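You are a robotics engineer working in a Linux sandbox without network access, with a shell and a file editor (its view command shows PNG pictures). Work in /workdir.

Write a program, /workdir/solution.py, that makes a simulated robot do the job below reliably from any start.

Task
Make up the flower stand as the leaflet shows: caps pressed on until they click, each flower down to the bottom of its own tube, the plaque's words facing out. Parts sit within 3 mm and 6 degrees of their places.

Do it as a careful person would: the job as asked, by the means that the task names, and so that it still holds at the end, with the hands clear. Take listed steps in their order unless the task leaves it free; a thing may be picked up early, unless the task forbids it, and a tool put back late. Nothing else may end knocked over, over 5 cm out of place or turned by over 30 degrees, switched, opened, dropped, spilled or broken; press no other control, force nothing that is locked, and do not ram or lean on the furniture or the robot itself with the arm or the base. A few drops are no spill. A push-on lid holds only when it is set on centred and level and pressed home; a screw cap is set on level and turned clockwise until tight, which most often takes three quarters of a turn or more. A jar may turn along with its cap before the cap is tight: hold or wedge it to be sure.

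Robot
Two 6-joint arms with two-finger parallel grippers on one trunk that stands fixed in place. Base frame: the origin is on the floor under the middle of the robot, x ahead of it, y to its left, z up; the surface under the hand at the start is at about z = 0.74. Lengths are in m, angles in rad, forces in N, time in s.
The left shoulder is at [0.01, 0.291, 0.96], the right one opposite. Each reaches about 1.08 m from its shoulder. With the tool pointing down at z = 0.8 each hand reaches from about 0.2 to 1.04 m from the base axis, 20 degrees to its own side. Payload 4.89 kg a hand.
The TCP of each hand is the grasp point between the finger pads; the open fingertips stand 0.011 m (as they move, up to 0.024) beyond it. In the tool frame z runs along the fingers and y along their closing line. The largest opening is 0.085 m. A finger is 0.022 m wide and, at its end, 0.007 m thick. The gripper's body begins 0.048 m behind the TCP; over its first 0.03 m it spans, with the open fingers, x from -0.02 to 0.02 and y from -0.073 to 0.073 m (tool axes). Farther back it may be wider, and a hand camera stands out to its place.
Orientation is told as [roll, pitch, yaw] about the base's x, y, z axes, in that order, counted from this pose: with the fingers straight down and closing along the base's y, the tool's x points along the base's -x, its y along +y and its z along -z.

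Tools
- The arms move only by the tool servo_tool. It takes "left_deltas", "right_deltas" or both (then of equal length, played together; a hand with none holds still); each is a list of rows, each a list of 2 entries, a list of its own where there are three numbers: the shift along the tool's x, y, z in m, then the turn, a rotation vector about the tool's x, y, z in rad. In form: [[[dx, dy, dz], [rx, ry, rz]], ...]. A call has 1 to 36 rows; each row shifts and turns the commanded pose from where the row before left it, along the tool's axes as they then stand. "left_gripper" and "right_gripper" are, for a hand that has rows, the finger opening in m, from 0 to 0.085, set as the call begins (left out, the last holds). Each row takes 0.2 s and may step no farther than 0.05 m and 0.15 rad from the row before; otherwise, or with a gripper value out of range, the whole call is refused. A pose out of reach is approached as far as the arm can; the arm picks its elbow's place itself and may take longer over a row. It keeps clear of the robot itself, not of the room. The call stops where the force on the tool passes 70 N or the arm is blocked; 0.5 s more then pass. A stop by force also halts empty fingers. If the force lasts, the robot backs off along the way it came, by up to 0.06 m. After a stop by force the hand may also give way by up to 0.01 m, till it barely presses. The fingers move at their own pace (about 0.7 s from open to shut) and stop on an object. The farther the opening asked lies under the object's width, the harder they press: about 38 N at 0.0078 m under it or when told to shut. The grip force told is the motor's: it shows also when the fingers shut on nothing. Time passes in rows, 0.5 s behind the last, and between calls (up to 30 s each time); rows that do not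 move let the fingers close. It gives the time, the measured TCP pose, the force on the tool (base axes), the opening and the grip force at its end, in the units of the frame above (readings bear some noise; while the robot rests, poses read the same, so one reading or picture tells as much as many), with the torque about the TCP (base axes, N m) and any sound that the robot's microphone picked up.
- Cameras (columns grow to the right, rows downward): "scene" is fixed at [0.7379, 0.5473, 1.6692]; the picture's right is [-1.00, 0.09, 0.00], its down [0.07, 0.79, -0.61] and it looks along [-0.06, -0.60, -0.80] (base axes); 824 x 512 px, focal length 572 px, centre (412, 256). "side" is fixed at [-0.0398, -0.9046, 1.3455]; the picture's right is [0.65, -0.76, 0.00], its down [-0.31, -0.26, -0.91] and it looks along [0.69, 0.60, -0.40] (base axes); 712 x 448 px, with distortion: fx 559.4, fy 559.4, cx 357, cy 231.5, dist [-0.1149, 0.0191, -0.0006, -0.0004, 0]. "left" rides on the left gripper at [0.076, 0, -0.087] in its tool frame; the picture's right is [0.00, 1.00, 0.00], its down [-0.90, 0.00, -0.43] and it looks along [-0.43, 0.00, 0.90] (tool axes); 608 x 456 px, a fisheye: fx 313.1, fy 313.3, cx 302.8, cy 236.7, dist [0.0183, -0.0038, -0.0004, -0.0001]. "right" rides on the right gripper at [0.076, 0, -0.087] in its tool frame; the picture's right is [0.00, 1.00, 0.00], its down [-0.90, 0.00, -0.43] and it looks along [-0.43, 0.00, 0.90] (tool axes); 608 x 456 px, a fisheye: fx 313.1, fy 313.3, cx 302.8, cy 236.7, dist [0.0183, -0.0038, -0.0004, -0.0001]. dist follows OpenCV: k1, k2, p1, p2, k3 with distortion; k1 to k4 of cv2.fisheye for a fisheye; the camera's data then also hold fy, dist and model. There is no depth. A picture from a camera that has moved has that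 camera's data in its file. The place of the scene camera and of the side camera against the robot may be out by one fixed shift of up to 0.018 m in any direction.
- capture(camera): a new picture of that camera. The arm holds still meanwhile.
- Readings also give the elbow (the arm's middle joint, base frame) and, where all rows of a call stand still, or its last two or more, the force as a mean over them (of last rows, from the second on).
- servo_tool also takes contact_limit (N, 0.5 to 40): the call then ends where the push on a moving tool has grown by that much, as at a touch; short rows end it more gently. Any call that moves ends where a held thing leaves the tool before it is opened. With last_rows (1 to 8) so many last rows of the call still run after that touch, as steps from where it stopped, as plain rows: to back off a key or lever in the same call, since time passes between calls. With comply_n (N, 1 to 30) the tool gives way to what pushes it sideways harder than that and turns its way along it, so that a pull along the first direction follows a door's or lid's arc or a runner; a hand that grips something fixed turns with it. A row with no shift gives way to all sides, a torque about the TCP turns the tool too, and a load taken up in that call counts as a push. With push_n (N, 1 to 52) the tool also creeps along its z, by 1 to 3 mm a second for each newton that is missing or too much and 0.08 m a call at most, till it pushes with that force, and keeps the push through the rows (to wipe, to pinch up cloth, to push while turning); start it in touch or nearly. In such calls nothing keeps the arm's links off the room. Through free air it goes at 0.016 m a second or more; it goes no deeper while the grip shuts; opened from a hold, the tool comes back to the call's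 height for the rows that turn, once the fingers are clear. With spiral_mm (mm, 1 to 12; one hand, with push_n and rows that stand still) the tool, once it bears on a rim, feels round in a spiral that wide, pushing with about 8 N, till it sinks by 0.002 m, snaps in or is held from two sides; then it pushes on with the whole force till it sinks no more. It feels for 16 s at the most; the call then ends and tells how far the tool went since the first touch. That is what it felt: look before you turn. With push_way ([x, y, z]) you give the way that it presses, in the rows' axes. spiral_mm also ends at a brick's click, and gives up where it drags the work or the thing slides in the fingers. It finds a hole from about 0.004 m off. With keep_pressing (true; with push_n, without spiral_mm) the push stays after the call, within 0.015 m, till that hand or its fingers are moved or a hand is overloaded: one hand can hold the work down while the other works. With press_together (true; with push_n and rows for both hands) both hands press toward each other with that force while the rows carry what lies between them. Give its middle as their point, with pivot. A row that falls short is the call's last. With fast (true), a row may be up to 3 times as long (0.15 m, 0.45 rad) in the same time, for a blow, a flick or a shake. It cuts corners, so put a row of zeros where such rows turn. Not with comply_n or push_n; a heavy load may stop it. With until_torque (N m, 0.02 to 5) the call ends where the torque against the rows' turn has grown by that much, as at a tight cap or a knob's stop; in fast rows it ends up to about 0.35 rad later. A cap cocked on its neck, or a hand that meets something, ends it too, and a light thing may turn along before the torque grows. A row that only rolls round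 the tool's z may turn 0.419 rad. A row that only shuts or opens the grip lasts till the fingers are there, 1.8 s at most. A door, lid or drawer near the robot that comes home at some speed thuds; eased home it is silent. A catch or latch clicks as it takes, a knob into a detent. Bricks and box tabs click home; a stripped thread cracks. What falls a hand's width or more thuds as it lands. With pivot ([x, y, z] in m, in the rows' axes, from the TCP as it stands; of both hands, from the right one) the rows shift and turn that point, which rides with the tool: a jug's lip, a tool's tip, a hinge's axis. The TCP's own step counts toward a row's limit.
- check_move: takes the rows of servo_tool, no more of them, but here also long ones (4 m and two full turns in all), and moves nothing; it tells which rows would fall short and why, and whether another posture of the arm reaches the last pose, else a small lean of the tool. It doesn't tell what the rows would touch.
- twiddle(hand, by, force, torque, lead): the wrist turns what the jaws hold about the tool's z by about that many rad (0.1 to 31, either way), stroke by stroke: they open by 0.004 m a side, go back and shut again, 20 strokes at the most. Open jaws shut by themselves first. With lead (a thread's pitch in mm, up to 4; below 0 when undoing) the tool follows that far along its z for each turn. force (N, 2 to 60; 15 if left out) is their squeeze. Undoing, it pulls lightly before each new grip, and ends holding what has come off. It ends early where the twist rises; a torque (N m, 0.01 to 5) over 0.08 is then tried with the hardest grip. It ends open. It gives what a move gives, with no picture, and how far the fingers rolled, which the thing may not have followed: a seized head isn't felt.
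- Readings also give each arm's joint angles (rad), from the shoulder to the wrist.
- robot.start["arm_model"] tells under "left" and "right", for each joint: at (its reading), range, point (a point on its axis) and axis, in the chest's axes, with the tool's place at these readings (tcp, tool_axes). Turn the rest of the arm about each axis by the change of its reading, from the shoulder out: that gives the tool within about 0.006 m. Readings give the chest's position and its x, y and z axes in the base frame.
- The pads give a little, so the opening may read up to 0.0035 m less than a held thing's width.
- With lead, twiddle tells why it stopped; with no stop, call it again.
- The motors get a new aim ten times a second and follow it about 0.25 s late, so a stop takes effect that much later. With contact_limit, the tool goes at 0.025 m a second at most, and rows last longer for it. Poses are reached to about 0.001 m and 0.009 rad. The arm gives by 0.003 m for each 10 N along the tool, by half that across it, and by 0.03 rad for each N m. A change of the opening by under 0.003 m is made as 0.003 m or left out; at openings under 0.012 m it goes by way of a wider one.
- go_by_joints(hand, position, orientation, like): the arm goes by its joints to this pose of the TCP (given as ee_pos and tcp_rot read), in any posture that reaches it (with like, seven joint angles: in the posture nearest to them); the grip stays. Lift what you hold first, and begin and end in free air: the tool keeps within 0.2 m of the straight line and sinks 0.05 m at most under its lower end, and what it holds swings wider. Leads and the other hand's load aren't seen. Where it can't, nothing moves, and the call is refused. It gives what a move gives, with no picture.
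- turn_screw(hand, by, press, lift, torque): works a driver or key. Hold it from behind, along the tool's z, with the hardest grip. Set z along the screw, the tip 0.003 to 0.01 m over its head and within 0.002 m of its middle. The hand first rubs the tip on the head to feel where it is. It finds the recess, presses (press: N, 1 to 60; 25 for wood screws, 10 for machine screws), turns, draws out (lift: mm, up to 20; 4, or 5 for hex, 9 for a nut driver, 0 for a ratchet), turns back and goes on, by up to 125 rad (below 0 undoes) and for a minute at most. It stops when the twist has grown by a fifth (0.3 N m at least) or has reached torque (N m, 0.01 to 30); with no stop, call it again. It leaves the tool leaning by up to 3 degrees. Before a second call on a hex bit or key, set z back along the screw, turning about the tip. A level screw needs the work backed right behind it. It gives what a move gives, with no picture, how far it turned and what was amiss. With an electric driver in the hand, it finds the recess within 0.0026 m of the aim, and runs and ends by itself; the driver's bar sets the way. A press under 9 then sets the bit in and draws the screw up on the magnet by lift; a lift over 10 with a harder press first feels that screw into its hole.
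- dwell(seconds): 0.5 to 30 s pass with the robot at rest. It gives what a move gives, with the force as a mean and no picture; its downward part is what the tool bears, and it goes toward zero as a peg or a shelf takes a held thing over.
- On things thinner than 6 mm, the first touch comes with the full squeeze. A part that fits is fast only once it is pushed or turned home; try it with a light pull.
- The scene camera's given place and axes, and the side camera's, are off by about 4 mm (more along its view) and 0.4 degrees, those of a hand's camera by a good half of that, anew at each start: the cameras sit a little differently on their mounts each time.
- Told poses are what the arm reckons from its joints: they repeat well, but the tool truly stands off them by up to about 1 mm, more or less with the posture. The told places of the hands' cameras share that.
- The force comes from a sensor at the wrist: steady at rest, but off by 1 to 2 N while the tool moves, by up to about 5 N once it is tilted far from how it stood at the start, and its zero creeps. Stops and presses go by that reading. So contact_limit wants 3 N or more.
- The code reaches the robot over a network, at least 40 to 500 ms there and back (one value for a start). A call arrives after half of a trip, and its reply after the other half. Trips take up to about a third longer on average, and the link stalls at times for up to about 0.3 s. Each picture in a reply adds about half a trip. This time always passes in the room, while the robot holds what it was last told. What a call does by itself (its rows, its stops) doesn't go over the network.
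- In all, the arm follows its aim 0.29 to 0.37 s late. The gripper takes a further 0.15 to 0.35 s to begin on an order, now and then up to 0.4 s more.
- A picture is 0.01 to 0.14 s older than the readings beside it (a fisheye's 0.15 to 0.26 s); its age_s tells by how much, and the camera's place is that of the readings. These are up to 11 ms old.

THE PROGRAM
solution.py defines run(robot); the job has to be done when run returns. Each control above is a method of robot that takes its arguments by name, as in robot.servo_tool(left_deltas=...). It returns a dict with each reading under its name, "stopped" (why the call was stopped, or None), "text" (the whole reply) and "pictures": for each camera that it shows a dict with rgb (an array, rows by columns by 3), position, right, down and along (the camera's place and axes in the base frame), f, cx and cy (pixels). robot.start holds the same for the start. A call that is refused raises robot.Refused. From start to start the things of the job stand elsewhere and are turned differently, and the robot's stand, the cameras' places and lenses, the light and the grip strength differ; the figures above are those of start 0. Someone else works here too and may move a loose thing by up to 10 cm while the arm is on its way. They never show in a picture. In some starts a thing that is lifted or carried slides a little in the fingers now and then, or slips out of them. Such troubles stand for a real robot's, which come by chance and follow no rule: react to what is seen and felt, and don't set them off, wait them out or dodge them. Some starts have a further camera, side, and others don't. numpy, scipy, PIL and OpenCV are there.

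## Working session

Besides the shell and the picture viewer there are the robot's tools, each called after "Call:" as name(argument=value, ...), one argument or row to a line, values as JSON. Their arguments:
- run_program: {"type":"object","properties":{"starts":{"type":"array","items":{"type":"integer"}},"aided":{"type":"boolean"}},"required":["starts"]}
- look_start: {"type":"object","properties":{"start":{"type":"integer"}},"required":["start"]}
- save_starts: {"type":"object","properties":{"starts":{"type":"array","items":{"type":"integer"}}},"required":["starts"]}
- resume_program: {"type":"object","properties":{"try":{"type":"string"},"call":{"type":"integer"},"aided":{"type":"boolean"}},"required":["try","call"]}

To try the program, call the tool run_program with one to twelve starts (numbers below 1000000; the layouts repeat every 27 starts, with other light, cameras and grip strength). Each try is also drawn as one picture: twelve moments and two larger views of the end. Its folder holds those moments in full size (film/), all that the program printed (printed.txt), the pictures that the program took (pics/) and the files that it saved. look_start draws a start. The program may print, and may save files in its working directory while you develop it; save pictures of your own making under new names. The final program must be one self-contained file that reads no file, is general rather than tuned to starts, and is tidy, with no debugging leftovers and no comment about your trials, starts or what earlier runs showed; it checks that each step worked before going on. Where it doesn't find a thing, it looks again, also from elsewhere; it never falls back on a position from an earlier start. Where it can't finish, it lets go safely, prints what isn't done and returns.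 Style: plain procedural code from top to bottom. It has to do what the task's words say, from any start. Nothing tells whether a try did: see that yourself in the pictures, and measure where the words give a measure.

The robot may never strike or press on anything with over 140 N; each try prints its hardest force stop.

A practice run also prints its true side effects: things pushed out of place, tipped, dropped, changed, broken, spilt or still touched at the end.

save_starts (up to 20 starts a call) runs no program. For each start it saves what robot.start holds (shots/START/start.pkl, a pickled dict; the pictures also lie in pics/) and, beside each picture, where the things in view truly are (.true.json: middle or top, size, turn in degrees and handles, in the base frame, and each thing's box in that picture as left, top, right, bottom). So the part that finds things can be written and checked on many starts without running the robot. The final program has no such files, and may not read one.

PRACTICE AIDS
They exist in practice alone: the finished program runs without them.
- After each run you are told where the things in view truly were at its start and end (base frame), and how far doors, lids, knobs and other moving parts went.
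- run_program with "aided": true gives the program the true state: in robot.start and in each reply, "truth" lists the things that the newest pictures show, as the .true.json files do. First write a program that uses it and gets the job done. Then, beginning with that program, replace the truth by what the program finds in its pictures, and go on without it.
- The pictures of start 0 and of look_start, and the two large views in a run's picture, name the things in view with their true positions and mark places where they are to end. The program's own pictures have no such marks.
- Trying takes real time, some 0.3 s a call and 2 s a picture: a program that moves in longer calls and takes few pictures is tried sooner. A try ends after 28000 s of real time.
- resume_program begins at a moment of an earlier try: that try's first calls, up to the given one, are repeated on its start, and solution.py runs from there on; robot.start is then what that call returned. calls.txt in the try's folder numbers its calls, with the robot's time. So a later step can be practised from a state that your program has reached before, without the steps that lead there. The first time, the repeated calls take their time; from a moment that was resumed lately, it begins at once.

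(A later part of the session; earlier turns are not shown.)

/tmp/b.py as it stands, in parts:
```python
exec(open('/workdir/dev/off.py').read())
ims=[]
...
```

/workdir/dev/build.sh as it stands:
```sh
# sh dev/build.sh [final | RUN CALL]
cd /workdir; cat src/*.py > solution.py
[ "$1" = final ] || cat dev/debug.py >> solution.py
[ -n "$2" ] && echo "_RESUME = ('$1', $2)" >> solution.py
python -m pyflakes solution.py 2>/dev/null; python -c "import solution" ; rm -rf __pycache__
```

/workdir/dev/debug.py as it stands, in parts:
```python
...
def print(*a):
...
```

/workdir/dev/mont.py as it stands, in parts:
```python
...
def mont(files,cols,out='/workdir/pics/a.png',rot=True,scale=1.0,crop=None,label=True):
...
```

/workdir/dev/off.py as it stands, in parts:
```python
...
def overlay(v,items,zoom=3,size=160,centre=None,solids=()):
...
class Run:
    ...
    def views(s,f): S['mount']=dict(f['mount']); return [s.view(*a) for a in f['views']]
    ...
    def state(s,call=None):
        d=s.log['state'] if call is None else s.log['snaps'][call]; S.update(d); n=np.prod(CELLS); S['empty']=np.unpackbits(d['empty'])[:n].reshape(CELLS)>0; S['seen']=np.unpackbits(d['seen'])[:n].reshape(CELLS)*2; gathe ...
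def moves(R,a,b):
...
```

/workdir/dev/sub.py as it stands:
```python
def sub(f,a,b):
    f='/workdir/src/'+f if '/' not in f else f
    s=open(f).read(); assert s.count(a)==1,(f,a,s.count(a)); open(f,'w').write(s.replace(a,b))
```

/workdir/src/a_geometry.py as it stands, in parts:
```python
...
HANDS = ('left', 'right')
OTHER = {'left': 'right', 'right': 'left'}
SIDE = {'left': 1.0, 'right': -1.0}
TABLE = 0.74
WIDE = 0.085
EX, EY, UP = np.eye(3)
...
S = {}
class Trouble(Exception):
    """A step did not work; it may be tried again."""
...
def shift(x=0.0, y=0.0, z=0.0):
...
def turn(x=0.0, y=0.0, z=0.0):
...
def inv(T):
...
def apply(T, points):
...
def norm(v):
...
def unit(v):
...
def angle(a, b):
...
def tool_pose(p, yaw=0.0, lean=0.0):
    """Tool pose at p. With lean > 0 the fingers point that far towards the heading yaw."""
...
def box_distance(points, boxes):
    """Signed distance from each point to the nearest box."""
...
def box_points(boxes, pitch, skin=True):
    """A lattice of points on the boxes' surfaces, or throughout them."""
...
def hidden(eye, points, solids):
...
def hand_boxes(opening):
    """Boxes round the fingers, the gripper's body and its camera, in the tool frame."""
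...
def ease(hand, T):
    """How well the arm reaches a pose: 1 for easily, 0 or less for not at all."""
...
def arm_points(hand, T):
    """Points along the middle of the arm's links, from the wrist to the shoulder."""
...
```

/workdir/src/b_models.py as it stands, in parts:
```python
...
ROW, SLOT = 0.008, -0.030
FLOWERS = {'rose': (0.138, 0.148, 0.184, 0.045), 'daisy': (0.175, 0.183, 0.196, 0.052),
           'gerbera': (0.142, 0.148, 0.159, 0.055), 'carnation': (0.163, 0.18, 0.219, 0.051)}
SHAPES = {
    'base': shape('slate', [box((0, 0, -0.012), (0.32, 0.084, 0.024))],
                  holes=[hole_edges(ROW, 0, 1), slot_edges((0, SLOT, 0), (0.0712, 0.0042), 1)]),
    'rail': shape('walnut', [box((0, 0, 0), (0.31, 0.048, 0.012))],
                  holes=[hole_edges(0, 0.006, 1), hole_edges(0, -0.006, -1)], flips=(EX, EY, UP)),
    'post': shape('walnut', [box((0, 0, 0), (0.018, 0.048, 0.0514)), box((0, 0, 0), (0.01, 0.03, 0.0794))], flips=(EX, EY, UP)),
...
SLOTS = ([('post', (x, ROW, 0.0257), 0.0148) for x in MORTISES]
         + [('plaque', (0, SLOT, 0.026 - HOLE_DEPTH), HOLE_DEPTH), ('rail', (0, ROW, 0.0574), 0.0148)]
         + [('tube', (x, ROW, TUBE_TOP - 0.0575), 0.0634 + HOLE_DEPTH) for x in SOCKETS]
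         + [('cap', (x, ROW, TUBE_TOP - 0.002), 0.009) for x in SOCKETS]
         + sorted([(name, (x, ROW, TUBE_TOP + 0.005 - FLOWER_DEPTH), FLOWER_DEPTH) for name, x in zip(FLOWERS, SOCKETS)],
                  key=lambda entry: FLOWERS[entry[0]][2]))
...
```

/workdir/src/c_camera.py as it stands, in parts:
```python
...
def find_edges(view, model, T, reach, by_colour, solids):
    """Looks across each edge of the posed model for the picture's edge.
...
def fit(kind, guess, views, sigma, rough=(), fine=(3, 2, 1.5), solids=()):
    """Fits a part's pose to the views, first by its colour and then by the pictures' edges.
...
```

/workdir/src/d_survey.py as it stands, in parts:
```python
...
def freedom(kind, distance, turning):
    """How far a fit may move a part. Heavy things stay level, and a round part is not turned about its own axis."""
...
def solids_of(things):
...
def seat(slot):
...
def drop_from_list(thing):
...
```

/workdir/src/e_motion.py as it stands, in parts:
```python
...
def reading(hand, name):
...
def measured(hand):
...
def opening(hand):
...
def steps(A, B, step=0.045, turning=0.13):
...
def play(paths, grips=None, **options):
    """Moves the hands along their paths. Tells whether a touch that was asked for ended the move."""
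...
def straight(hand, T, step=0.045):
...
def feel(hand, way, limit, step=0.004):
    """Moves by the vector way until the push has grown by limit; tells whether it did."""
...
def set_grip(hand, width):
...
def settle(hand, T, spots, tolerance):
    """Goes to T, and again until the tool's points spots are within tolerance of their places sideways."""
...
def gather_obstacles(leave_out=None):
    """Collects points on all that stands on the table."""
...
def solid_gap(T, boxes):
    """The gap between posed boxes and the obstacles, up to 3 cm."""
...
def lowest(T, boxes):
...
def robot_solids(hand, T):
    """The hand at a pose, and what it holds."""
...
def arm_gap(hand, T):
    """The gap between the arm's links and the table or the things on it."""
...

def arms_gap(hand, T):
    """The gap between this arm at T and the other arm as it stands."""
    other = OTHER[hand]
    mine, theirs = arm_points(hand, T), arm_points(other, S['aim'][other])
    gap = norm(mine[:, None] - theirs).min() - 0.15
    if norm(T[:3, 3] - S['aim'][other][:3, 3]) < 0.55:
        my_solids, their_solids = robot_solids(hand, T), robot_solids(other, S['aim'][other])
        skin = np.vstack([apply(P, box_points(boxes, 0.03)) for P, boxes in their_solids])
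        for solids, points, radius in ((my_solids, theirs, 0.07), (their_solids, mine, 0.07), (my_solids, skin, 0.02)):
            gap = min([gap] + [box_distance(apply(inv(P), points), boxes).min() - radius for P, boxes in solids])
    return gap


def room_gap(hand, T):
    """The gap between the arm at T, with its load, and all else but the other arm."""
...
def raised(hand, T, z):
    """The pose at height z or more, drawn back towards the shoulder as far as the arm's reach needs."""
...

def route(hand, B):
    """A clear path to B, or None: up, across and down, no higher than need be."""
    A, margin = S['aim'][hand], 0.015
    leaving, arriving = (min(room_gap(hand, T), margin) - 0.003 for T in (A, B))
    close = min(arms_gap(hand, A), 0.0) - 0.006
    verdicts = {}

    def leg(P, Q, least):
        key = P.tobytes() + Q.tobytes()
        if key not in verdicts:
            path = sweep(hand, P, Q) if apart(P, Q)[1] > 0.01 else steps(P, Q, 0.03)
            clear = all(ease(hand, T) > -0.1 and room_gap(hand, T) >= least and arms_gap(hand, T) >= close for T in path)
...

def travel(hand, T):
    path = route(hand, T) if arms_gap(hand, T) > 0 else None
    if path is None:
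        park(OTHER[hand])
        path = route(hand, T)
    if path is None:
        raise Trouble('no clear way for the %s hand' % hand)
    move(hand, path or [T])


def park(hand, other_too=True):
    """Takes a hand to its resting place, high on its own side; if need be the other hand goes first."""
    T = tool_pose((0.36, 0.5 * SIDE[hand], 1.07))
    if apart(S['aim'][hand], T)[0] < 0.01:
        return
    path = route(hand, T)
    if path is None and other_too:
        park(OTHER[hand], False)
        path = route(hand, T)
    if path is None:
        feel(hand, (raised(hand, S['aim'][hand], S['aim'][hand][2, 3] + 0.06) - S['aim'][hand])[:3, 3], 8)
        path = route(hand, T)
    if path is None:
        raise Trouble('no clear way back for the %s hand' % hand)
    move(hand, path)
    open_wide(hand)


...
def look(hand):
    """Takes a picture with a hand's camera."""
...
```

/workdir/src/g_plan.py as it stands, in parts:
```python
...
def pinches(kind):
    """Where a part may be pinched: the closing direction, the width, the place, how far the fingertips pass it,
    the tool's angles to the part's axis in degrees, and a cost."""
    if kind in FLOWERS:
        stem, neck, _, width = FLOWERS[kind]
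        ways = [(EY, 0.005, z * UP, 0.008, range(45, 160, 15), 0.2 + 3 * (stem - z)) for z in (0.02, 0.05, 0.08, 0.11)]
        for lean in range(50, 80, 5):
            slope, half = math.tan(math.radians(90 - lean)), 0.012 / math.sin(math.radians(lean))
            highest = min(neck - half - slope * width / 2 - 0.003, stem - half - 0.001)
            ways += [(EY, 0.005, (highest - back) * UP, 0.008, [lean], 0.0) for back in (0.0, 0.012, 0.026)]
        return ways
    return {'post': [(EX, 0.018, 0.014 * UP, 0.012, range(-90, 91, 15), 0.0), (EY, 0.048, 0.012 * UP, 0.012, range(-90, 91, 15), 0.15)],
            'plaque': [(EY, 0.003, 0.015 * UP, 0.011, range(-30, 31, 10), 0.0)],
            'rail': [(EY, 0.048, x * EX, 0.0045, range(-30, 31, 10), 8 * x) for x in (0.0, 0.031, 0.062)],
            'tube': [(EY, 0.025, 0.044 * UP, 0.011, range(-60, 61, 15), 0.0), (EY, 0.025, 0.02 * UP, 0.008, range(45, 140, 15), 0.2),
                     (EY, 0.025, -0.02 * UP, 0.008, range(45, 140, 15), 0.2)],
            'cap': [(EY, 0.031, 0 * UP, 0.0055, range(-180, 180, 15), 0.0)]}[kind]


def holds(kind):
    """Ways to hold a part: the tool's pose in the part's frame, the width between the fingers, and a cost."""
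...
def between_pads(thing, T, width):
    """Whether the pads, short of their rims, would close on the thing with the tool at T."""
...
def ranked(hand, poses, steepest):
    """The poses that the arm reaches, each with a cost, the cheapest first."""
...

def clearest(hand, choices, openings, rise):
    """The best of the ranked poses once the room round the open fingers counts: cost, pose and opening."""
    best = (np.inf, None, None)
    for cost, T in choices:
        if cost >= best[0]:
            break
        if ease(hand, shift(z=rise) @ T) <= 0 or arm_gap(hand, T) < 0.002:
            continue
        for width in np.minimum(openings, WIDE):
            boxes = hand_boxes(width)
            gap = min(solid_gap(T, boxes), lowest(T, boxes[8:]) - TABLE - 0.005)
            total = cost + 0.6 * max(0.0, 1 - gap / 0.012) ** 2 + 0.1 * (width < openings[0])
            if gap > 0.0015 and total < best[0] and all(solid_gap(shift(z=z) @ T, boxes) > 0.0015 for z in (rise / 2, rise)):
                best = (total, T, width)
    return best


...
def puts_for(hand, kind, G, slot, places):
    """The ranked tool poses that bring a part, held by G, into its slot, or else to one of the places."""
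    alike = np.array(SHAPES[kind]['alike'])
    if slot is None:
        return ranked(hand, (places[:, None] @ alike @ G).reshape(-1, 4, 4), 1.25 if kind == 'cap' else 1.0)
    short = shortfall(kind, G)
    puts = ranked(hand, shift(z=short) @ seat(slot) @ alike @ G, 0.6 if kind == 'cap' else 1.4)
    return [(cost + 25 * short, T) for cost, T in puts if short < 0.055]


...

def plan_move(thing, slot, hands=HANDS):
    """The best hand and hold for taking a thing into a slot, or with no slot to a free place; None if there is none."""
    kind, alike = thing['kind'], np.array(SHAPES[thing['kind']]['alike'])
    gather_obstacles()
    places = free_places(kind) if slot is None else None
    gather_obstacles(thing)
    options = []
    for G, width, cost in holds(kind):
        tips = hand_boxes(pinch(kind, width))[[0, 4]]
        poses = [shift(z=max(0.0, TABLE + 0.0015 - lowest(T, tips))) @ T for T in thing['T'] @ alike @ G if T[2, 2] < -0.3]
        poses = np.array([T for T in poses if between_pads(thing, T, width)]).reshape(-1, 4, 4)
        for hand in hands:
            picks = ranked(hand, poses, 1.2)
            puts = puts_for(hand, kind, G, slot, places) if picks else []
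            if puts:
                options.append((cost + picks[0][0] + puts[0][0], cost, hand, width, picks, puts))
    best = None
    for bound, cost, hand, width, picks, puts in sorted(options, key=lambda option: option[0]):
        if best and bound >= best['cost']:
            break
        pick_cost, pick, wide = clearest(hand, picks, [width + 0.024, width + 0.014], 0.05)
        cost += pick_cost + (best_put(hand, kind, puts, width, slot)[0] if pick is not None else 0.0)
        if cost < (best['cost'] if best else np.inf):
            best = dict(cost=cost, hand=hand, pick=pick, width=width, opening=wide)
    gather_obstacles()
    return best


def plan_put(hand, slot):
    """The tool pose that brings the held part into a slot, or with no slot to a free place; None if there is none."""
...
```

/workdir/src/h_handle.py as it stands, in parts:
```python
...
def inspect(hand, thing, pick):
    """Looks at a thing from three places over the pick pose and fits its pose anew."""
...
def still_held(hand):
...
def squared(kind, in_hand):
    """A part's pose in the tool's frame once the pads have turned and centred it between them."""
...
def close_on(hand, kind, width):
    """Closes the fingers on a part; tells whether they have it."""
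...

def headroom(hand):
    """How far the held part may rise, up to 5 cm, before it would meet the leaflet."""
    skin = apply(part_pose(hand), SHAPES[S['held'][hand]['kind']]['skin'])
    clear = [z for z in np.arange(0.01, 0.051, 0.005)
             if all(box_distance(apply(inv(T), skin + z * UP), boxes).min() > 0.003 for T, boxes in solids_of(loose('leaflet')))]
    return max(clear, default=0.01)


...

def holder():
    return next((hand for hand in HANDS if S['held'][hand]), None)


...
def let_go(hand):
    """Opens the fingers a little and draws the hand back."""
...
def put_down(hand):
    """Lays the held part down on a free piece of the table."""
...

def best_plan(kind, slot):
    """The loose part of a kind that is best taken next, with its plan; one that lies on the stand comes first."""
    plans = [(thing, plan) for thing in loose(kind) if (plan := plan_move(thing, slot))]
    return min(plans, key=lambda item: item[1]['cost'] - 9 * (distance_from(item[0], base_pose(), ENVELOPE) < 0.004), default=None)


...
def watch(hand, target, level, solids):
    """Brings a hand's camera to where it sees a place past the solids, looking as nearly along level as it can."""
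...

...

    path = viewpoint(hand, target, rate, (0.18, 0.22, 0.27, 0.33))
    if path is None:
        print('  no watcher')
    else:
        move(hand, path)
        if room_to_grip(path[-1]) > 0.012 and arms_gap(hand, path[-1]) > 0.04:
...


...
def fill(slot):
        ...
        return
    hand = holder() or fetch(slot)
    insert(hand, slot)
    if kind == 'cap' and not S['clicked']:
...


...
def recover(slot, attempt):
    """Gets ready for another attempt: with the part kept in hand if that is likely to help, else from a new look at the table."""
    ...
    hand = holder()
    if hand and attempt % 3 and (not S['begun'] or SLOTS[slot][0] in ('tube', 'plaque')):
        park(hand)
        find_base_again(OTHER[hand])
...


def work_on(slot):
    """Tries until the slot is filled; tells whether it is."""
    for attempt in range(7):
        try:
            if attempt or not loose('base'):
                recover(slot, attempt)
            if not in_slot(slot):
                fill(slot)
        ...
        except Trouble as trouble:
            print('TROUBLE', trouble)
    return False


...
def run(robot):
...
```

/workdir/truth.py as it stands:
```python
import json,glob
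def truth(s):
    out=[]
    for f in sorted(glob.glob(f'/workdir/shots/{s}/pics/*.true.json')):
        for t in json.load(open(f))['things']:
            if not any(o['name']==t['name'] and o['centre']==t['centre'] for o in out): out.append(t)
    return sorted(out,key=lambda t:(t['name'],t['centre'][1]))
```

View /workdir/pics/a.png

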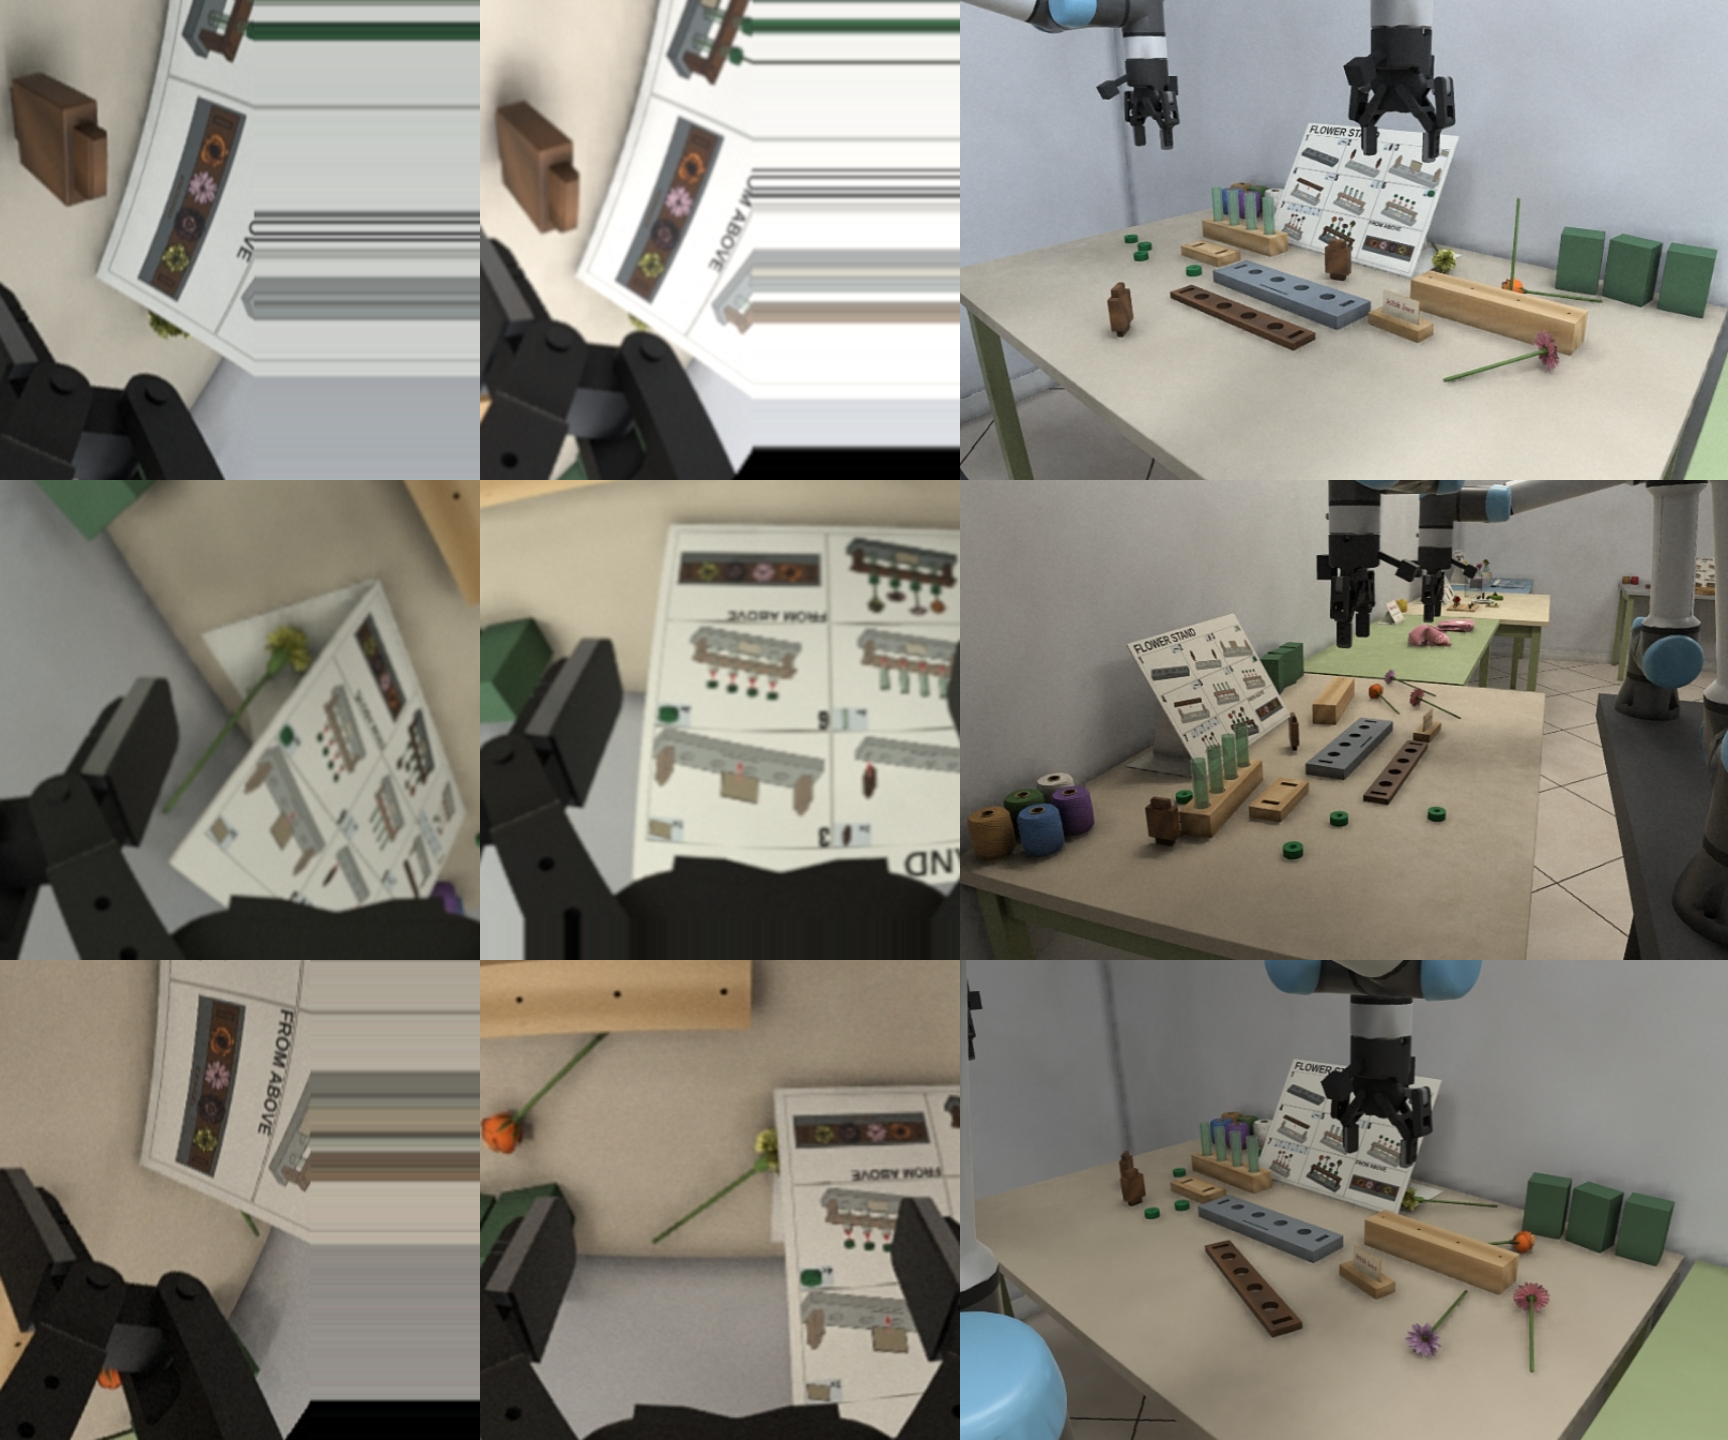

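```bash
cd /workdir && python3 - <<'E'
exec(open('/workdir/dev/sub.py').read())
# --- motion
sub('e_motion.py','''def arms_gap(hand, T):
    """The gap between this arm at T and the other arm as it stands."""
    other = OTHER[hand]
    mine, theirs = arm_points(hand, T), arm_points(other, S['aim'][other])
    gap = norm(mine[:, None] - theirs).min() - 0.15
    if norm(T[:3, 3] - S['aim'][other][:3, 3]) < 0.55:
        my_solids, their_solids = robot_solids(hand, T), robot_solids(other, S['aim'][other])
''','''def rest_pose(hand):
    return tool_pose((0.34, 0.56 * SIDE[hand], 1.1))


def arms_gap(hand, T, parked=False):
    """The gap between this arm at T and the other arm, as it stands or as it would when parked."""
    other = OTHER[hand]
    there = rest_pose(other) if parked else S['aim'][other]
    mine, theirs = arm_points(hand, T), arm_points(other, there)
    gap = norm(mine[:, None] - theirs).min() - 0.15
    if norm(T[:3, 3] - there[:3, 3]) < 0.55:
        my_solids, their_solids = robot_solids(hand, T), robot_solids(other, there)
''')
sub('e_motion.py',"    T = tool_pose((0.36, 0.5 * SIDE[hand], 1.07))\n","    T = rest_pose(hand)\n")
sub('e_motion.py','''def route(hand, B):
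    """A clear path to B, or None: up, across and down, no higher than need be."""
    A, margin = S['aim'][hand], 0.015
    leaving''','''def climb_out(hand, T):
    """A path from a cramped pose up to free air, each step of it the best of some that are drawn at random."""
    dice, path = np.random.default_rng(0), [T]
    least, close = min(room_gap(hand, T), 0.004) - 0.001, min(arms_gap(hand, T), 0.0) - 0.006
    while len(path) < 40 and not all(room_gap(hand, P) > 0.014 for P in steps(path[-1], raised(hand, path[-1], 1.08), 0.02)):
        best = (-np.inf, path[-1])
        for _ in range(20):
            P = shift(*0.008 * unit(dice.normal(size=3))) @ path[-1] @ turn(*dice.normal(0, 0.025, 3))
            gap = room_gap(hand, P) if ease(hand, P) > -0.1 else -1
            merit = 0.5 * P[2, 3] - 0.5 * P[:3, 3] @ T[:3, 2] - 0.3 * P[0, 3] + 2 * min(gap, 0.02)
            if gap >= least and merit > best[0] and arms_gap(hand, P) >= close:
                best = (merit, P)
        path.append(best[1])
    return path


def route(hand, B, A=None):
    """A clear path to B, or None: up, across and down, no higher than need be."""
    A, margin = S['aim'][hand] if A is None else A, 0.015
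    leaving''')
sub('e_motion.py','''def travel(hand, T):
    path = route(hand, T) if arms_gap(hand, T) > 0 else None
    if path is None:
        park(OTHER[hand])
        path = route(hand, T)
    if path is None:
        raise Trouble('no clear way for the %s hand' % hand)
''','''def winding_route(hand, B):
    """A clear path to B, or None, for when one of its ends is cramped."""
    out, back = climb_out(hand, S['aim'][hand]), climb_out(hand, B)
    across = route(hand, back[-1], out[-1])
    return None if across is None else out + across + back[::-1]


def travel(hand, T):
    path = route(hand, T) if arms_gap(hand, T) > 0 else None
    if path is None:
        park(OTHER[hand])
        path = route(hand, T)
    if path is None:
        path = winding_route(hand, T)
    if path is None:
        raise Trouble('no clear way for the %s hand' % hand)
''')
sub('e_motion.py','''    if path is None:
        feel(hand, (raised(hand, S['aim'][hand], S['aim'][hand][2, 3] + 0.06) - S['aim'][hand])[:3, 3], 8)
        path = route(hand, T)
''','''    if path is None:
        play({hand: climb_out(hand, S['aim'][hand])}, contact_limit=8)
        path = route(hand, T)
''')
# --- planning
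sub('g_plan.py',"stem - half - 0.001)","stem - half - 0.003)")
sub('b_models.py',"'rose': (0.138,","'rose': (0.136,")
sub('g_plan.py','''def clearest(hand, choices, openings, rise):
    """The best of the ranked poses once the room round the open fingers counts: cost, pose and opening."""
    best = (np.inf, None, None)
    for cost, T in choices:
        if cost >= best[0]:
            break
        if ease(hand, shift(z=rise) @ T) <= 0 or arm_gap(hand, T) < 0.002:
            continue
        for width in np.minimum(openings, WIDE):
            boxes = hand_boxes(width)
            gap = min(solid_gap(T, boxes), lowest(T, boxes[8:]) - TABLE - 0.005)
            total = cost + 0.6 * max(0.0, 1 - gap / 0.012) ** 2 + 0.1 * (width < openings[0])
            if gap > 0.0015 and total < best[0] and all(solid_gap(shift(z=z) @ T, boxes) > 0.0015 for z in (rise / 2, rise)):
                best = (total, T, width)
    return best
''','''def clearest(hand, choices, openings, rise, aslant=False):
    """The best of the ranked poses once the room round the open fingers counts: cost, pose, opening and the way out.

    The way out is upward or, where aslant allows it, back along the fingers.
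    """
    best = (np.inf, None, None, None)
    for cost, T in choices:
        if cost >= best[0]:
            break
        for width in np.minimum(openings, WIDE) if arm_gap(hand, T) > 0.002 else ():
            boxes = hand_boxes(width)
            gap = min(solid_gap(T, boxes), lowest(T, boxes[8:]) - TABLE - 0.005)
            for way in (UP, -T[:3, 2])[:1 + aslant] if gap > 0.0015 else ():
                total = cost + 0.6 * max(0.0, 1 - gap / 0.012) ** 2 + 0.1 * (width < openings[0]) + 0.3 * (way is not UP)
                out = [shift(*share * rise * way) @ T for share in (0.25, 0.5, 1.0)]
                if (total < best[0] and ease(hand, out[-1]) > 0 and all(solid_gap(P, boxes) > 0.0015 for P in out)
                        and arms_gap(hand, out[-1], True) > 0.02):
                    best = (total, T, width, way)
    return best
''')
sub('g_plan.py',"if short < 0.055]","if short < 0.036]")
sub('g_plan.py','''            picks = ranked(hand, poses, 1.2)
''','''            picks = sorted(((price + 0.3 * times_tried(hand, T), T) for price, T in ranked(hand, poses, 1.3)), key=lambda item: item[0])
''')
sub('g_plan.py',"if T[2, 2] < -0.3]","if T[2, 2] < -0.25]")
sub('g_plan.py','''def plan_move(thing''','''def times_tried(hand, T):
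    """How often a pick like this one has come to nothing in the work on the present slot."""
    return sum(other == hand and norm((P - T)[:3, 3]) < 0.03 and P[:3, 1] @ T[:3, 1] > 0.9 for other, P in S['tried'])


def plan_move(thing''')
sub('g_plan.py',"""        pick_cost, pick, wide = clearest(hand, picks, [width + 0.024, width + 0.014], 0.05)
""","""        pick_cost, pick, wide, way = clearest(hand, picks, [width + 0.024, width + 0.014], 0.05, kind in (*FLOWERS, 'cap'))
""")
sub('g_plan.py',"width=width, opening=wide)","width=width, opening=wide, way=way)")
# --- handling
s=open('src/h_handle.py').read()
a=s.index('def headroom(hand):'); b=s.index('def holder():')
s=s[:a]+'''def still_there(hand, thing):
    """Whether one more picture shows a thing at its listed place."""
    kind, view = thing['kind'], look(hand)
    others = solids_of([other for other in S['things'] if other is not thing])
    shown = len(find_edges(view, SHAPES[kind], thing['T'], 3, False, others))
    support = fit(kind, thing['T'], [view], freedom(kind, 0.001, 0.01), (), (6, 4, 2.5), others)[1]
    print('  there', shown, round(support, 2))
    return shown < 20 or support > (0.55 if kind == 'rail' else 0.3)


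def reach_for(hand, thing, plan):
    """Brings the open fingers round a thing and closes them. Tells whether they have it; if not, they draw back."""
    kind, pick, way = thing['kind'], plan['pick'], plan['way']
    print('  plan', hand, round(plan['cost'], 2), pick[:3, 3].round(3), round(np.degrees(angle(pick[:3, 2], -UP))), round(plan['opening'], 3), way.round(1))
    before = shift(*0.04 * way) @ pick
    if kind in FLOWERS:
        set_grip(hand, 0.0)  # from shut, the fingers go to small openings most exactly
    set_grip(hand, plan['opening'])
    travel(hand, before)
    settle(hand, before, np.zeros(3), 0.0008)
    if feel(hand, ((pick - measured(hand))[:3, 3] @ way) * way, 5, 0.005):
        play({hand: [shift(*0.001 * way) @ S['aim'][hand]]})
    if (measured(hand) - pick)[:3, 3] @ way < 0.004 and still_there(hand, thing):
        taken = close_on(hand, kind, plan['width'])
        print('  grip', round(opening(hand) * 1000, 1), reading(hand, 'gripper_force'))
        if taken:
            return True
        set_grip(hand, plan['opening'])
    straight(hand, before)
    return False


def lift(hand):
    """Lifts what was just taken: straight up, unless the leaflet or the arm's reach is in the way. Tells whether it came free."""
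    T = S['aim'][hand]
    path, screens = steps(T, shift(z=0.05) @ T, 0.005), solids_of(loose('leaflet'))
    skin = np.vstack([apply(P, box_points(boxes, 0.005)) for P, boxes in robot_solids(hand, path[-1])])
    if ease(hand, path[-1]) < -0.1 or any(hidden(point, point[None] - 0.045 * UP, screens)[0] for point in skin[::7]):
        path = [path[0]] + climb_out(hand, path[0])
        print('  climb', len(path))
    return not play({hand: path}, contact_limit=10)


def pick_up(thing, plan, slot):
    """Looks at a thing closely, takes it and lifts it. Gives the hand."""
    kind, hand = thing['kind'], plan['hand']
    park(OTHER[hand])
    for _ in range(3):
        S['trying'] = hand, plan['pick']
        inspect(hand, thing, plan['pick'])
        plan = plan_move(thing, slot, [hand]) or plan_move(thing, None, [hand])
        if not plan:
            raise Trouble('no way to take hold of the %s' % kind)
        if reach_for(hand, thing, plan):
            break
    else:
        raise Trouble('the %s is not in the fingers' % kind)
    in_hand = squared(kind, inv(measured(hand)) @ thing['T'])
    S['held'][hand] = dict(kind=kind, in_hand=in_hand, as_taken=in_hand, width=plan['width'])
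    drop_from_list(thing)
    gather_obstacles()
    if not lift(hand):
        let_go(hand)
        raise Trouble('the %s does not come free' % kind)
    if not still_held(hand):
        raise Trouble('the %s has left the fingers' % kind)
    return hand


'''+s[b:]
s=s.replace('''def best_plan(kind, slot):''','''def set_out():
    """Lays down anew, in the open, the caps and flowers that would be hard to get at once the stand is in the way."""
    for slot, (kind, _, _) in enumerate(SLOTS):
        for thing in loose(kind) if kind in FLOWERS or (kind == 'cap' and SLOTS[slot + 1][0] != 'cap') else ():
            listed = S['things']
            S['things'] = listed + [dict(kind=SLOTS[k][0], T=seat(k), slot=k) for k in range(slot)]
            later = plan_move(thing, None)
            S['things'] = listed
            now = plan_move(thing, None)
            if now and (not later or later['cost'] > now['cost'] + 0.4):
                print('  early', kind, round(now['cost'], 2), later and round(later['cost'], 2))
                put_down(pick_up(thing, now, None))


def best_plan(kind, slot):''')
open('src/h_handle.py','w').write(s)
sub('h_handle.py',"""    if hand and attempt % 3 and (not S['begun'] or SLOTS[slot][0] in ('tube', 'plaque')):
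""","""    if hand and attempt % 3 and S['held'][hand]['kind'] == kind and (not S['begun'] or kind in ('tube', 'plaque')):
""")
sub('h_handle.py',"""    hand = holder()
    if hand and attempt""","""    kind, hand = SLOTS[slot][0], holder()
    if hand and attempt""")
sub('h_handle.py','''    for attempt in range(7):
        try:
            if attempt or not loose('base'):
                recover(slot, attempt)
''','''    S['tried'] = []
    for attempt in range(7):
        S['trying'] = None
        try:
            if attempt or not loose('base'):
                recover(slot, attempt)
            if slot == 0 and attempt < 4 and not holder():
                set_out()
''')
sub('h_handle.py',"""            print('TROUBLE', trouble)
""","""            print('TROUBLE', trouble)
            S['tried'] += [S['trying']] if S['trying'] else []
""")
E
grep -n "clearest(" src/*.py; sh dev/build.sh
```

```text
src/g_plan.py:58:def clearest(hand, choices, openings, rise, aslant=False):
src/g_plan.py:124:    return clearest(hand, puts, [width + 0.012], 0.03 if slot is None else SLOTS[slot][2] + 0.02)[:2]
src/g_plan.py:152:        pick_cost, pick, wide, way = clearest(hand, picks, [width + 0.024, width + 0.014], 0.05, kind in (*FLOWERS, 'cap'))
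src/h_handle.py:439:        ways = {hand: clearest(hand, ranked(hand, poses, 0.1), [0.0], 0.03) for hand in HANDS}
```

```bash
cd /workdir && python3 - <<'E'
exec(open('/workdir/dev/sub.py').read())
sub('g_plan.py','''    """How often a pick like this one has come to nothing in the work on the present slot."""
    return sum(other == hand and norm((P - T)[:3, 3]) < 0.03 and P[:3, 1] @ T[:3, 1] > 0.9 for other, P in S['tried'])
''','''    """How often a pick like this one has been repeated in the work on the present slot."""
    return max(0, sum(other == hand and norm((P - T)[:3, 3]) < 0.03 and P[:3, 1] @ T[:3, 1] > 0.9 for other, P in S['tried']) - 1)
''')
sub('g_plan.py',"def times_tried","def repeats"); sub('g_plan.py',"times_tried(hand","repeats(hand")
sub('h_handle.py',"        S['trying'] = hand, plan['pick']\n","        S['tried'].append((hand, plan['pick']))\n")
sub('h_handle.py',"        S['trying'] = None\n","")
sub('h_handle.py',"            S['tried'] += [S['trying']] if S['trying'] else []\n","")
sub('h_handle.py','''    T = S['aim'][hand]
    path, screens = steps(T, shift(z=0.05) @ T, 0.005), solids_of(loose('leaflet'))
    skin = np.vstack([apply(P, box_points(boxes, 0.005)) for P, boxes in robot_solids(hand, path[-1])])
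    if ease(hand, path[-1]) < -0.1 or any(hidden(point, point[None] - 0.045 * UP, screens)[0] for point in skin[::7]):
        path = [path[0]] + climb_out(hand, path[0])
''','''    path = steps(S['aim'][hand], shift(z=0.05) @ S['aim'][hand], 0.005)
    swept = np.vstack([apply(P, box_points(boxes, 0.01)) for T in path[2:] for P, boxes in robot_solids(hand, T)])
    if ease(hand, path[-1]) < -0.1 or any(box_distance(apply(inv(T), swept), boxes).min() < 0.002 for T, boxes in solids_of(loose('leaflet'))):
        path = climb_out(hand, path[0])
''')
sub('/workdir/dev/off.py',"S.update(d); n=np.prod","S.update(d); S['tried']=[]; n=np.prod")
E
sh dev/build.sh; cp /tmp/b.py /tmp/b0.py; cat > /tmp/c.py <<'E'
__name__='x'
exec(open('/tmp/b.py').read().split("ims=[]")[0])
def recon(run,line,kind,slot):
    R=Run(run); L=R.log['lines']
    fill=[l for l in L[:line] if l.startswith('FILL')][-1]; R.state(int(fill.split()[4]))
    gl=max(i for i in range(line) if L[i].startswith('  grip'))
    ms=[m for m in R.log['moves'] if m['line']==gl]; S['reading']=ms[-1]['r']; hand=[h for h in HANDS if ms[-1]['rows'][h]][0]
    T=[f for f in R.log['fits'] if f['kind']==kind and f['line']<gl][-1]['T']
    ih=squared(kind,inv(measured(hand))@T); S['held'][hand]=dict(kind=kind,in_hand=ih,as_taken=ih,width=.005)
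    drop_from_list(loose(kind)[0]); gather_obstacles()
    m=[m for m in R.log['moves'] if m['line']==gl+1][0]; S['reading']=m['r']; S['aim']=dict(m['aim'])
    return hand,ih
for a in (('036_start5',187,'gerbera',12),('036_start25',209,'rose',13)):
    hand,ih=recon(*a); B=shift(z=.03)@plan_put(hand,None); t=time.time()
    c=climb_out(hand,S['aim'][hand]); print(len(c),(c[-1]-c[0])[:3,3],[round(1e3*room_gap(hand,T)) for T in c],time.time()-t)
    p=winding_route(hand,B); print(p and len(p),time.time()-t)
def pick_up(thing,plan,slot): print('   pick',thing['kind'],thing['T'][:3,3],plan['hand'],plan['pick'][:3,2],plan['way'],plan['opening'])
def put_down(h): pass
for s in (0,5,9,13,17,25):
    R=Run('036_start%d'%s); R.state(sorted(R.log['snaps'])[0]); t=time.time(); print(s); set_out(); print('   t',round(time.time()-t))
R=Run('036_start13'); R.state(521); th=loose('rose')[0]; p=plan_move(th,13); print(p['hand'],p['cost'],arms_gap('left',shift(z=.1)@p['pick'],True))
E
python3 /tmp/c.py
```

```text
5 [ 0.   -0.02  0.02] [20, 22, 21, 22, 24] 0.25518012046813965
40 0.5556678771972656
5 [ 0.01 -0.01  0.02] [9, 12, 16, 19, 22] 0.12189173698425293
28 0.26338839530944824
0
   t 42
5
  early gerbera 0.07 None
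   pick gerbera [ 0.83 -0.    0.74] right [-0.03  0.1  -0.99] [0. 0. 1.] 0.029
   t 44
9
   t 37
13
   t 31
17
   t 42
25
   t 52
left 1.9685400721027102 0.04617744450523442
```

```bash
cd /workdir && python3 - <<'E'
exec(open('/workdir/dev/sub.py').read())
sub('h_handle.py','''            now = plan_move(thing, None)
            if now and''','''            now = None if later and later['cost'] < 0.5 else plan_move(thing, None)
            if now and''')
sub('h_handle.py',"if slot == 0 and attempt < 4","if slot in (0, 2) and attempt < 4")
E
sh dev/build.sh; cat > /tmp/c.py <<'E'
exec(open('/workdir/dev/off.py').read())
def pick_up(thing,plan,slot): print('   pick',thing['kind'],thing['T'][:3,3],plan['hand'],plan['pick'][:3,2],plan['way'],plan['opening'])
def put_down(h): pass
for s in (0,):
    R=Run('036_start%d'%s); c=[int(l.split()[4]) for l in R.log['lines'] if l.startswith('FILL 2')][0]; R.state(c); t=time.time(); print(s); set_out(); print('   t',round(time.time()-t))
    print(loose('gerbera'), plan_move(loose('gerbera')[0],None))
    import cProfile,pstats
    cProfile.run("plan_move(loose('daisy')[0],None)",'/tmp/p'); pstats.Stats('/tmp/p').sort_stats('cumtime').print_stats(12)
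E
python3 /tmp/c.py | cut -c1-150
```

```text
0
   t 28
[{'kind': 'gerbera', 'T': array([[-0.  , -1.  , -0.03,  0.92],
       [ 0.13, -0.03,  0.99, -0.24],
       [-0.99,  0.  ,  0.13,  0.74],
       [ 0.  ,  0.  ,  0.  ,  1.  ]]), 'slot': None}] None
Wed Dec 30 12:38:33 2026    /tmp/p

         1970376 function calls in 2.438 seconds

   Ordered by: cumulative time
   List reduced from 173 to 12 due to restriction <12>

   ncalls  tottime  percall  cumtime  percall filename:lineno(function)
        1    0.000    0.000    2.437    2.437 {built-in method builtins.exec}
        1    0.003    0.003    2.437    2.437 <string>:1(<module>)
        1    0.015    0.015    2.434    2.434 /workdir/src/g_plan.py:132(plan_move)
      240    0.054    0.000    2.116    0.009 /workdir/src/g_plan.py:48(ranked)
       80    0.010    0.000    1.943    0.024 /workdir/src/g_plan.py:111(puts_for)
    26110    0.852    0.000    1.418    0.000 /workdir/src/a_geometry.py:164(arm_solution)
    17370    0.070    0.000    1.017    0.000 /workdir/src/a_geometry.py:185(ease)
     8734    0.036    0.000    0.555    0.000 /workdir/src/a_geometry.py:71(angle)
    26310    0.088    0.000    0.297    0.000 /workdir/src/a_geometry.py:62(unit)
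    36053    0.033    0.000    0.282    0.000 /workdir/src/a_geometry.py:58(norm)
```

```bash
cd /workdir && cat > /tmp/c.py <<'E'
exec(open('/workdir/dev/off.py').read())
R=Run('036_start0'); c=[int(l.split()[4]) for l in R.log['lines'] if l.startswith('FILL 2')][0]; R.state(c); thing=loose('gerbera')[0]; kind='gerbera'
print(thing['T'][:3,3]*1e3, apply(thing['T'],(0,0,.14))*1e3, apply(loose('leaflet')[0]['T'],(0,0,-.157))*1e3)
gather_obstacles(thing)
alike=np.array(SHAPES[kind]['alike']); out=[]
for G,width,cost in holds(kind):
    tips=hand_boxes(width)[[0,4]]
    for T in thing['T']@alike@G:
        if T[2,2]>-0.25: continue
        T=shift(z=max(0,TABLE+.0015-lowest(T,tips)))@T
        if not between_pads(thing,T,width): continue
        for h in HANDS:
            if ease(h,T)>0.05:
                for w in (.019,):
                    b=hand_boxes(w); g=[solid_gap(T,b[k:k+1]) for k in range(len(b))] if solid_gap(T,b)>-0.006 else [-1]
                    out.append((min(g),w,h,arm_gap(h,T),np.argmin(g),T[:3,3],T[:3,2],lowest(T,b[8:])-TABLE,T))
out.sort(key=lambda x:-min(x[0],x[3]))
for o in out[:10]: print('%.1f'%(o[0]*1e3),o[1:3],'%.3f'%o[3],o[4],(o[5]*1e3).round(),o[6],round(o[7],3))
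h=np.logical_and.accumulate(~S['empty'] & (S['seen'] > 1), axis=2).sum(2)
P=S['obstacles'].data; im=np.zeros((500,700),np.uint8)
P=P[np.argsort(P[:,2])]
for p in P[(abs(P[:,0]-.85)<.24)&(abs(P[:,1]+.15)<.34)]: cv2.circle(im,(int(350-(p[1]+.15)*1e3),int(250-(p[0]-.85)*1e3)),2,int(np.clip(50+(p[2]-.74)*1500,0,255)),-1)
im=cv2.applyColorMap(im,cv2.COLORMAP_JET)
for p in apply(thing['T'],SHAPES[kind]['skin']): cv2.circle(im,(int(350-(p[1]+.15)*1e3),int(250-(p[0]-.85)*1e3)),1,(255,255,255),-1)
cv2.imwrite('pics/a.png',im)
E
python3 /tmp/c.py
```

```text
[ 920.26 -242.39  742.01] [ 915.92 -103.69  760.53] [ 924.11 -150.17  749.97]
-0.4 (0.019, 'right') 0.010 0 [ 908. -157.  769.] [ 0.63 -0.4  -0.67] 0.008
-0.4 (0.019, 'right') 0.010 4 [ 908. -157.  769.] [ 0.63 -0.4  -0.67] 0.008
-0.1 (0.019, 'right') -0.001 0 [ 907. -134.  769.] [ 0.63 -0.4  -0.67] 0.008
-0.1 (0.019, 'right') -0.001 4 [ 907. -134.  769.] [ 0.63 -0.4  -0.67] 0.008
-1.1 (0.019, 'right') 0.005 0 [ 907. -147.  769.] [ 0.63 -0.4  -0.67] 0.008
-1.1 (0.019, 'right') 0.005 4 [ 907. -147.  769.] [ 0.63 -0.4  -0.67] 0.008
-1.2 (0.019, 'right') 0.006 0 [ 907. -145.  768.] [ 0.65 -0.31 -0.69] 0.01
-1.2 (0.019, 'right') 0.006 4 [ 907. -145.  768.] [ 0.65 -0.31 -0.69] 0.01
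-1.4 (0.019, 'right') 0.004 0 [ 906. -129.  768.] [ 0.67 -0.23 -0.7 ] 0.012
-1.4 (0.019, 'right') 0.004 4 [ 906. -129.  768.] [ 0.67 -0.23 -0.7 ] 0.012
```

View /workdir/pics/a.png

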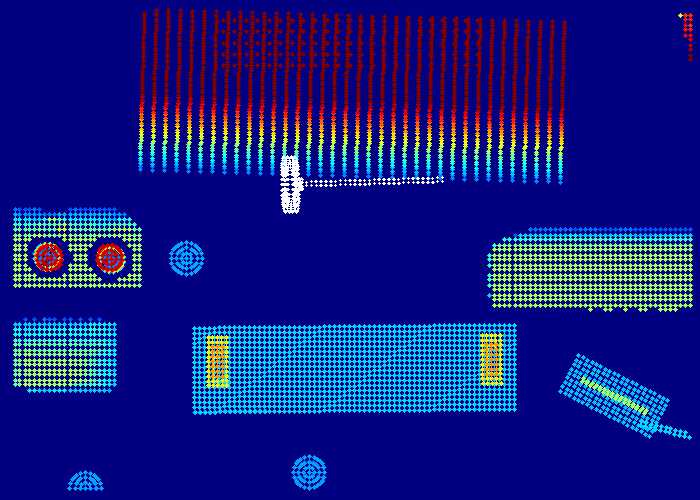

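```bash
cd /workdir && cat > /tmp/d.py <<'E'
exec(open('/workdir/dev/off.py').read())
for run in sorted(glob.glob('/workdir/runs/03[56]_*/log.pkl')):
    R=Run(run.split('/')[-2]); f=[f for f in R.log['fits'] if f['kind']=='leaflet']
    print(R.run[-10:],[(round(float(x['support']),2),(apply(x['T'],(0,0,-.157))*1e3).round(1).tolist(),round(math.asin(-x['T'][2,1]),3),(apply(x['guess'],(0,0,-.157))*1e3).round().tolist()) for x in f])
R=Run('036_start0'); f=[f for f in R.log['fits'] if f['kind']=='leaflet'][0]
ims=[overlay(v,[('leaflet',f['T'])],1.4,None) for v in R.views(f)[:2]]
R.state(); 
for i in (6,7,9): 
    ims.append(overlay(R.view(i),[('leaflet',f['T'])],1.4,None))
mont(ims[:4],2)
E
python3 /tmp/d.py
```

```text
035_start3 [(0.8, [832.5, -77.9, 746.2], 0.519, [823.0, -90.0, 742.0])]
035_start4 [(0.96, [971.3, 8.2, 745.8], 0.529, [964.0, 4.0, 742.0])]
035_start6 [(0.84, [866.2, -98.1, 744.2], 0.521, [855.0, -104.0, 742.0])]
035_start7 [(0.65, [813.6, 95.9, 747.4], 0.511, [802.0, 97.0, 742.0])]
036_start0 [(0.78, [924.1, -150.2, 750.0], 0.522, [918.0, -150.0, 742.0])]
36_start13 [(0.7, [879.5, 19.5, 749.7], 0.523, [866.0, 23.0, 742.0])]
36_start17 [(0.75, [876.3, -70.4, 738.7], 0.51, [861.0, -79.0, 742.0])]
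36_start25 [(0.96, [910.2, -1.8, 736.2], 0.426, [900.0, 19.0, 742.0])]
036_start5 [(0.89, [979.2, -95.6, 746.7], 0.52, [966.0, -95.0, 742.0])]
036_start9 [(0.91, [856.5, -177.4, 747.4], 0.518, [846.0, -179.0, 742.0])]
```

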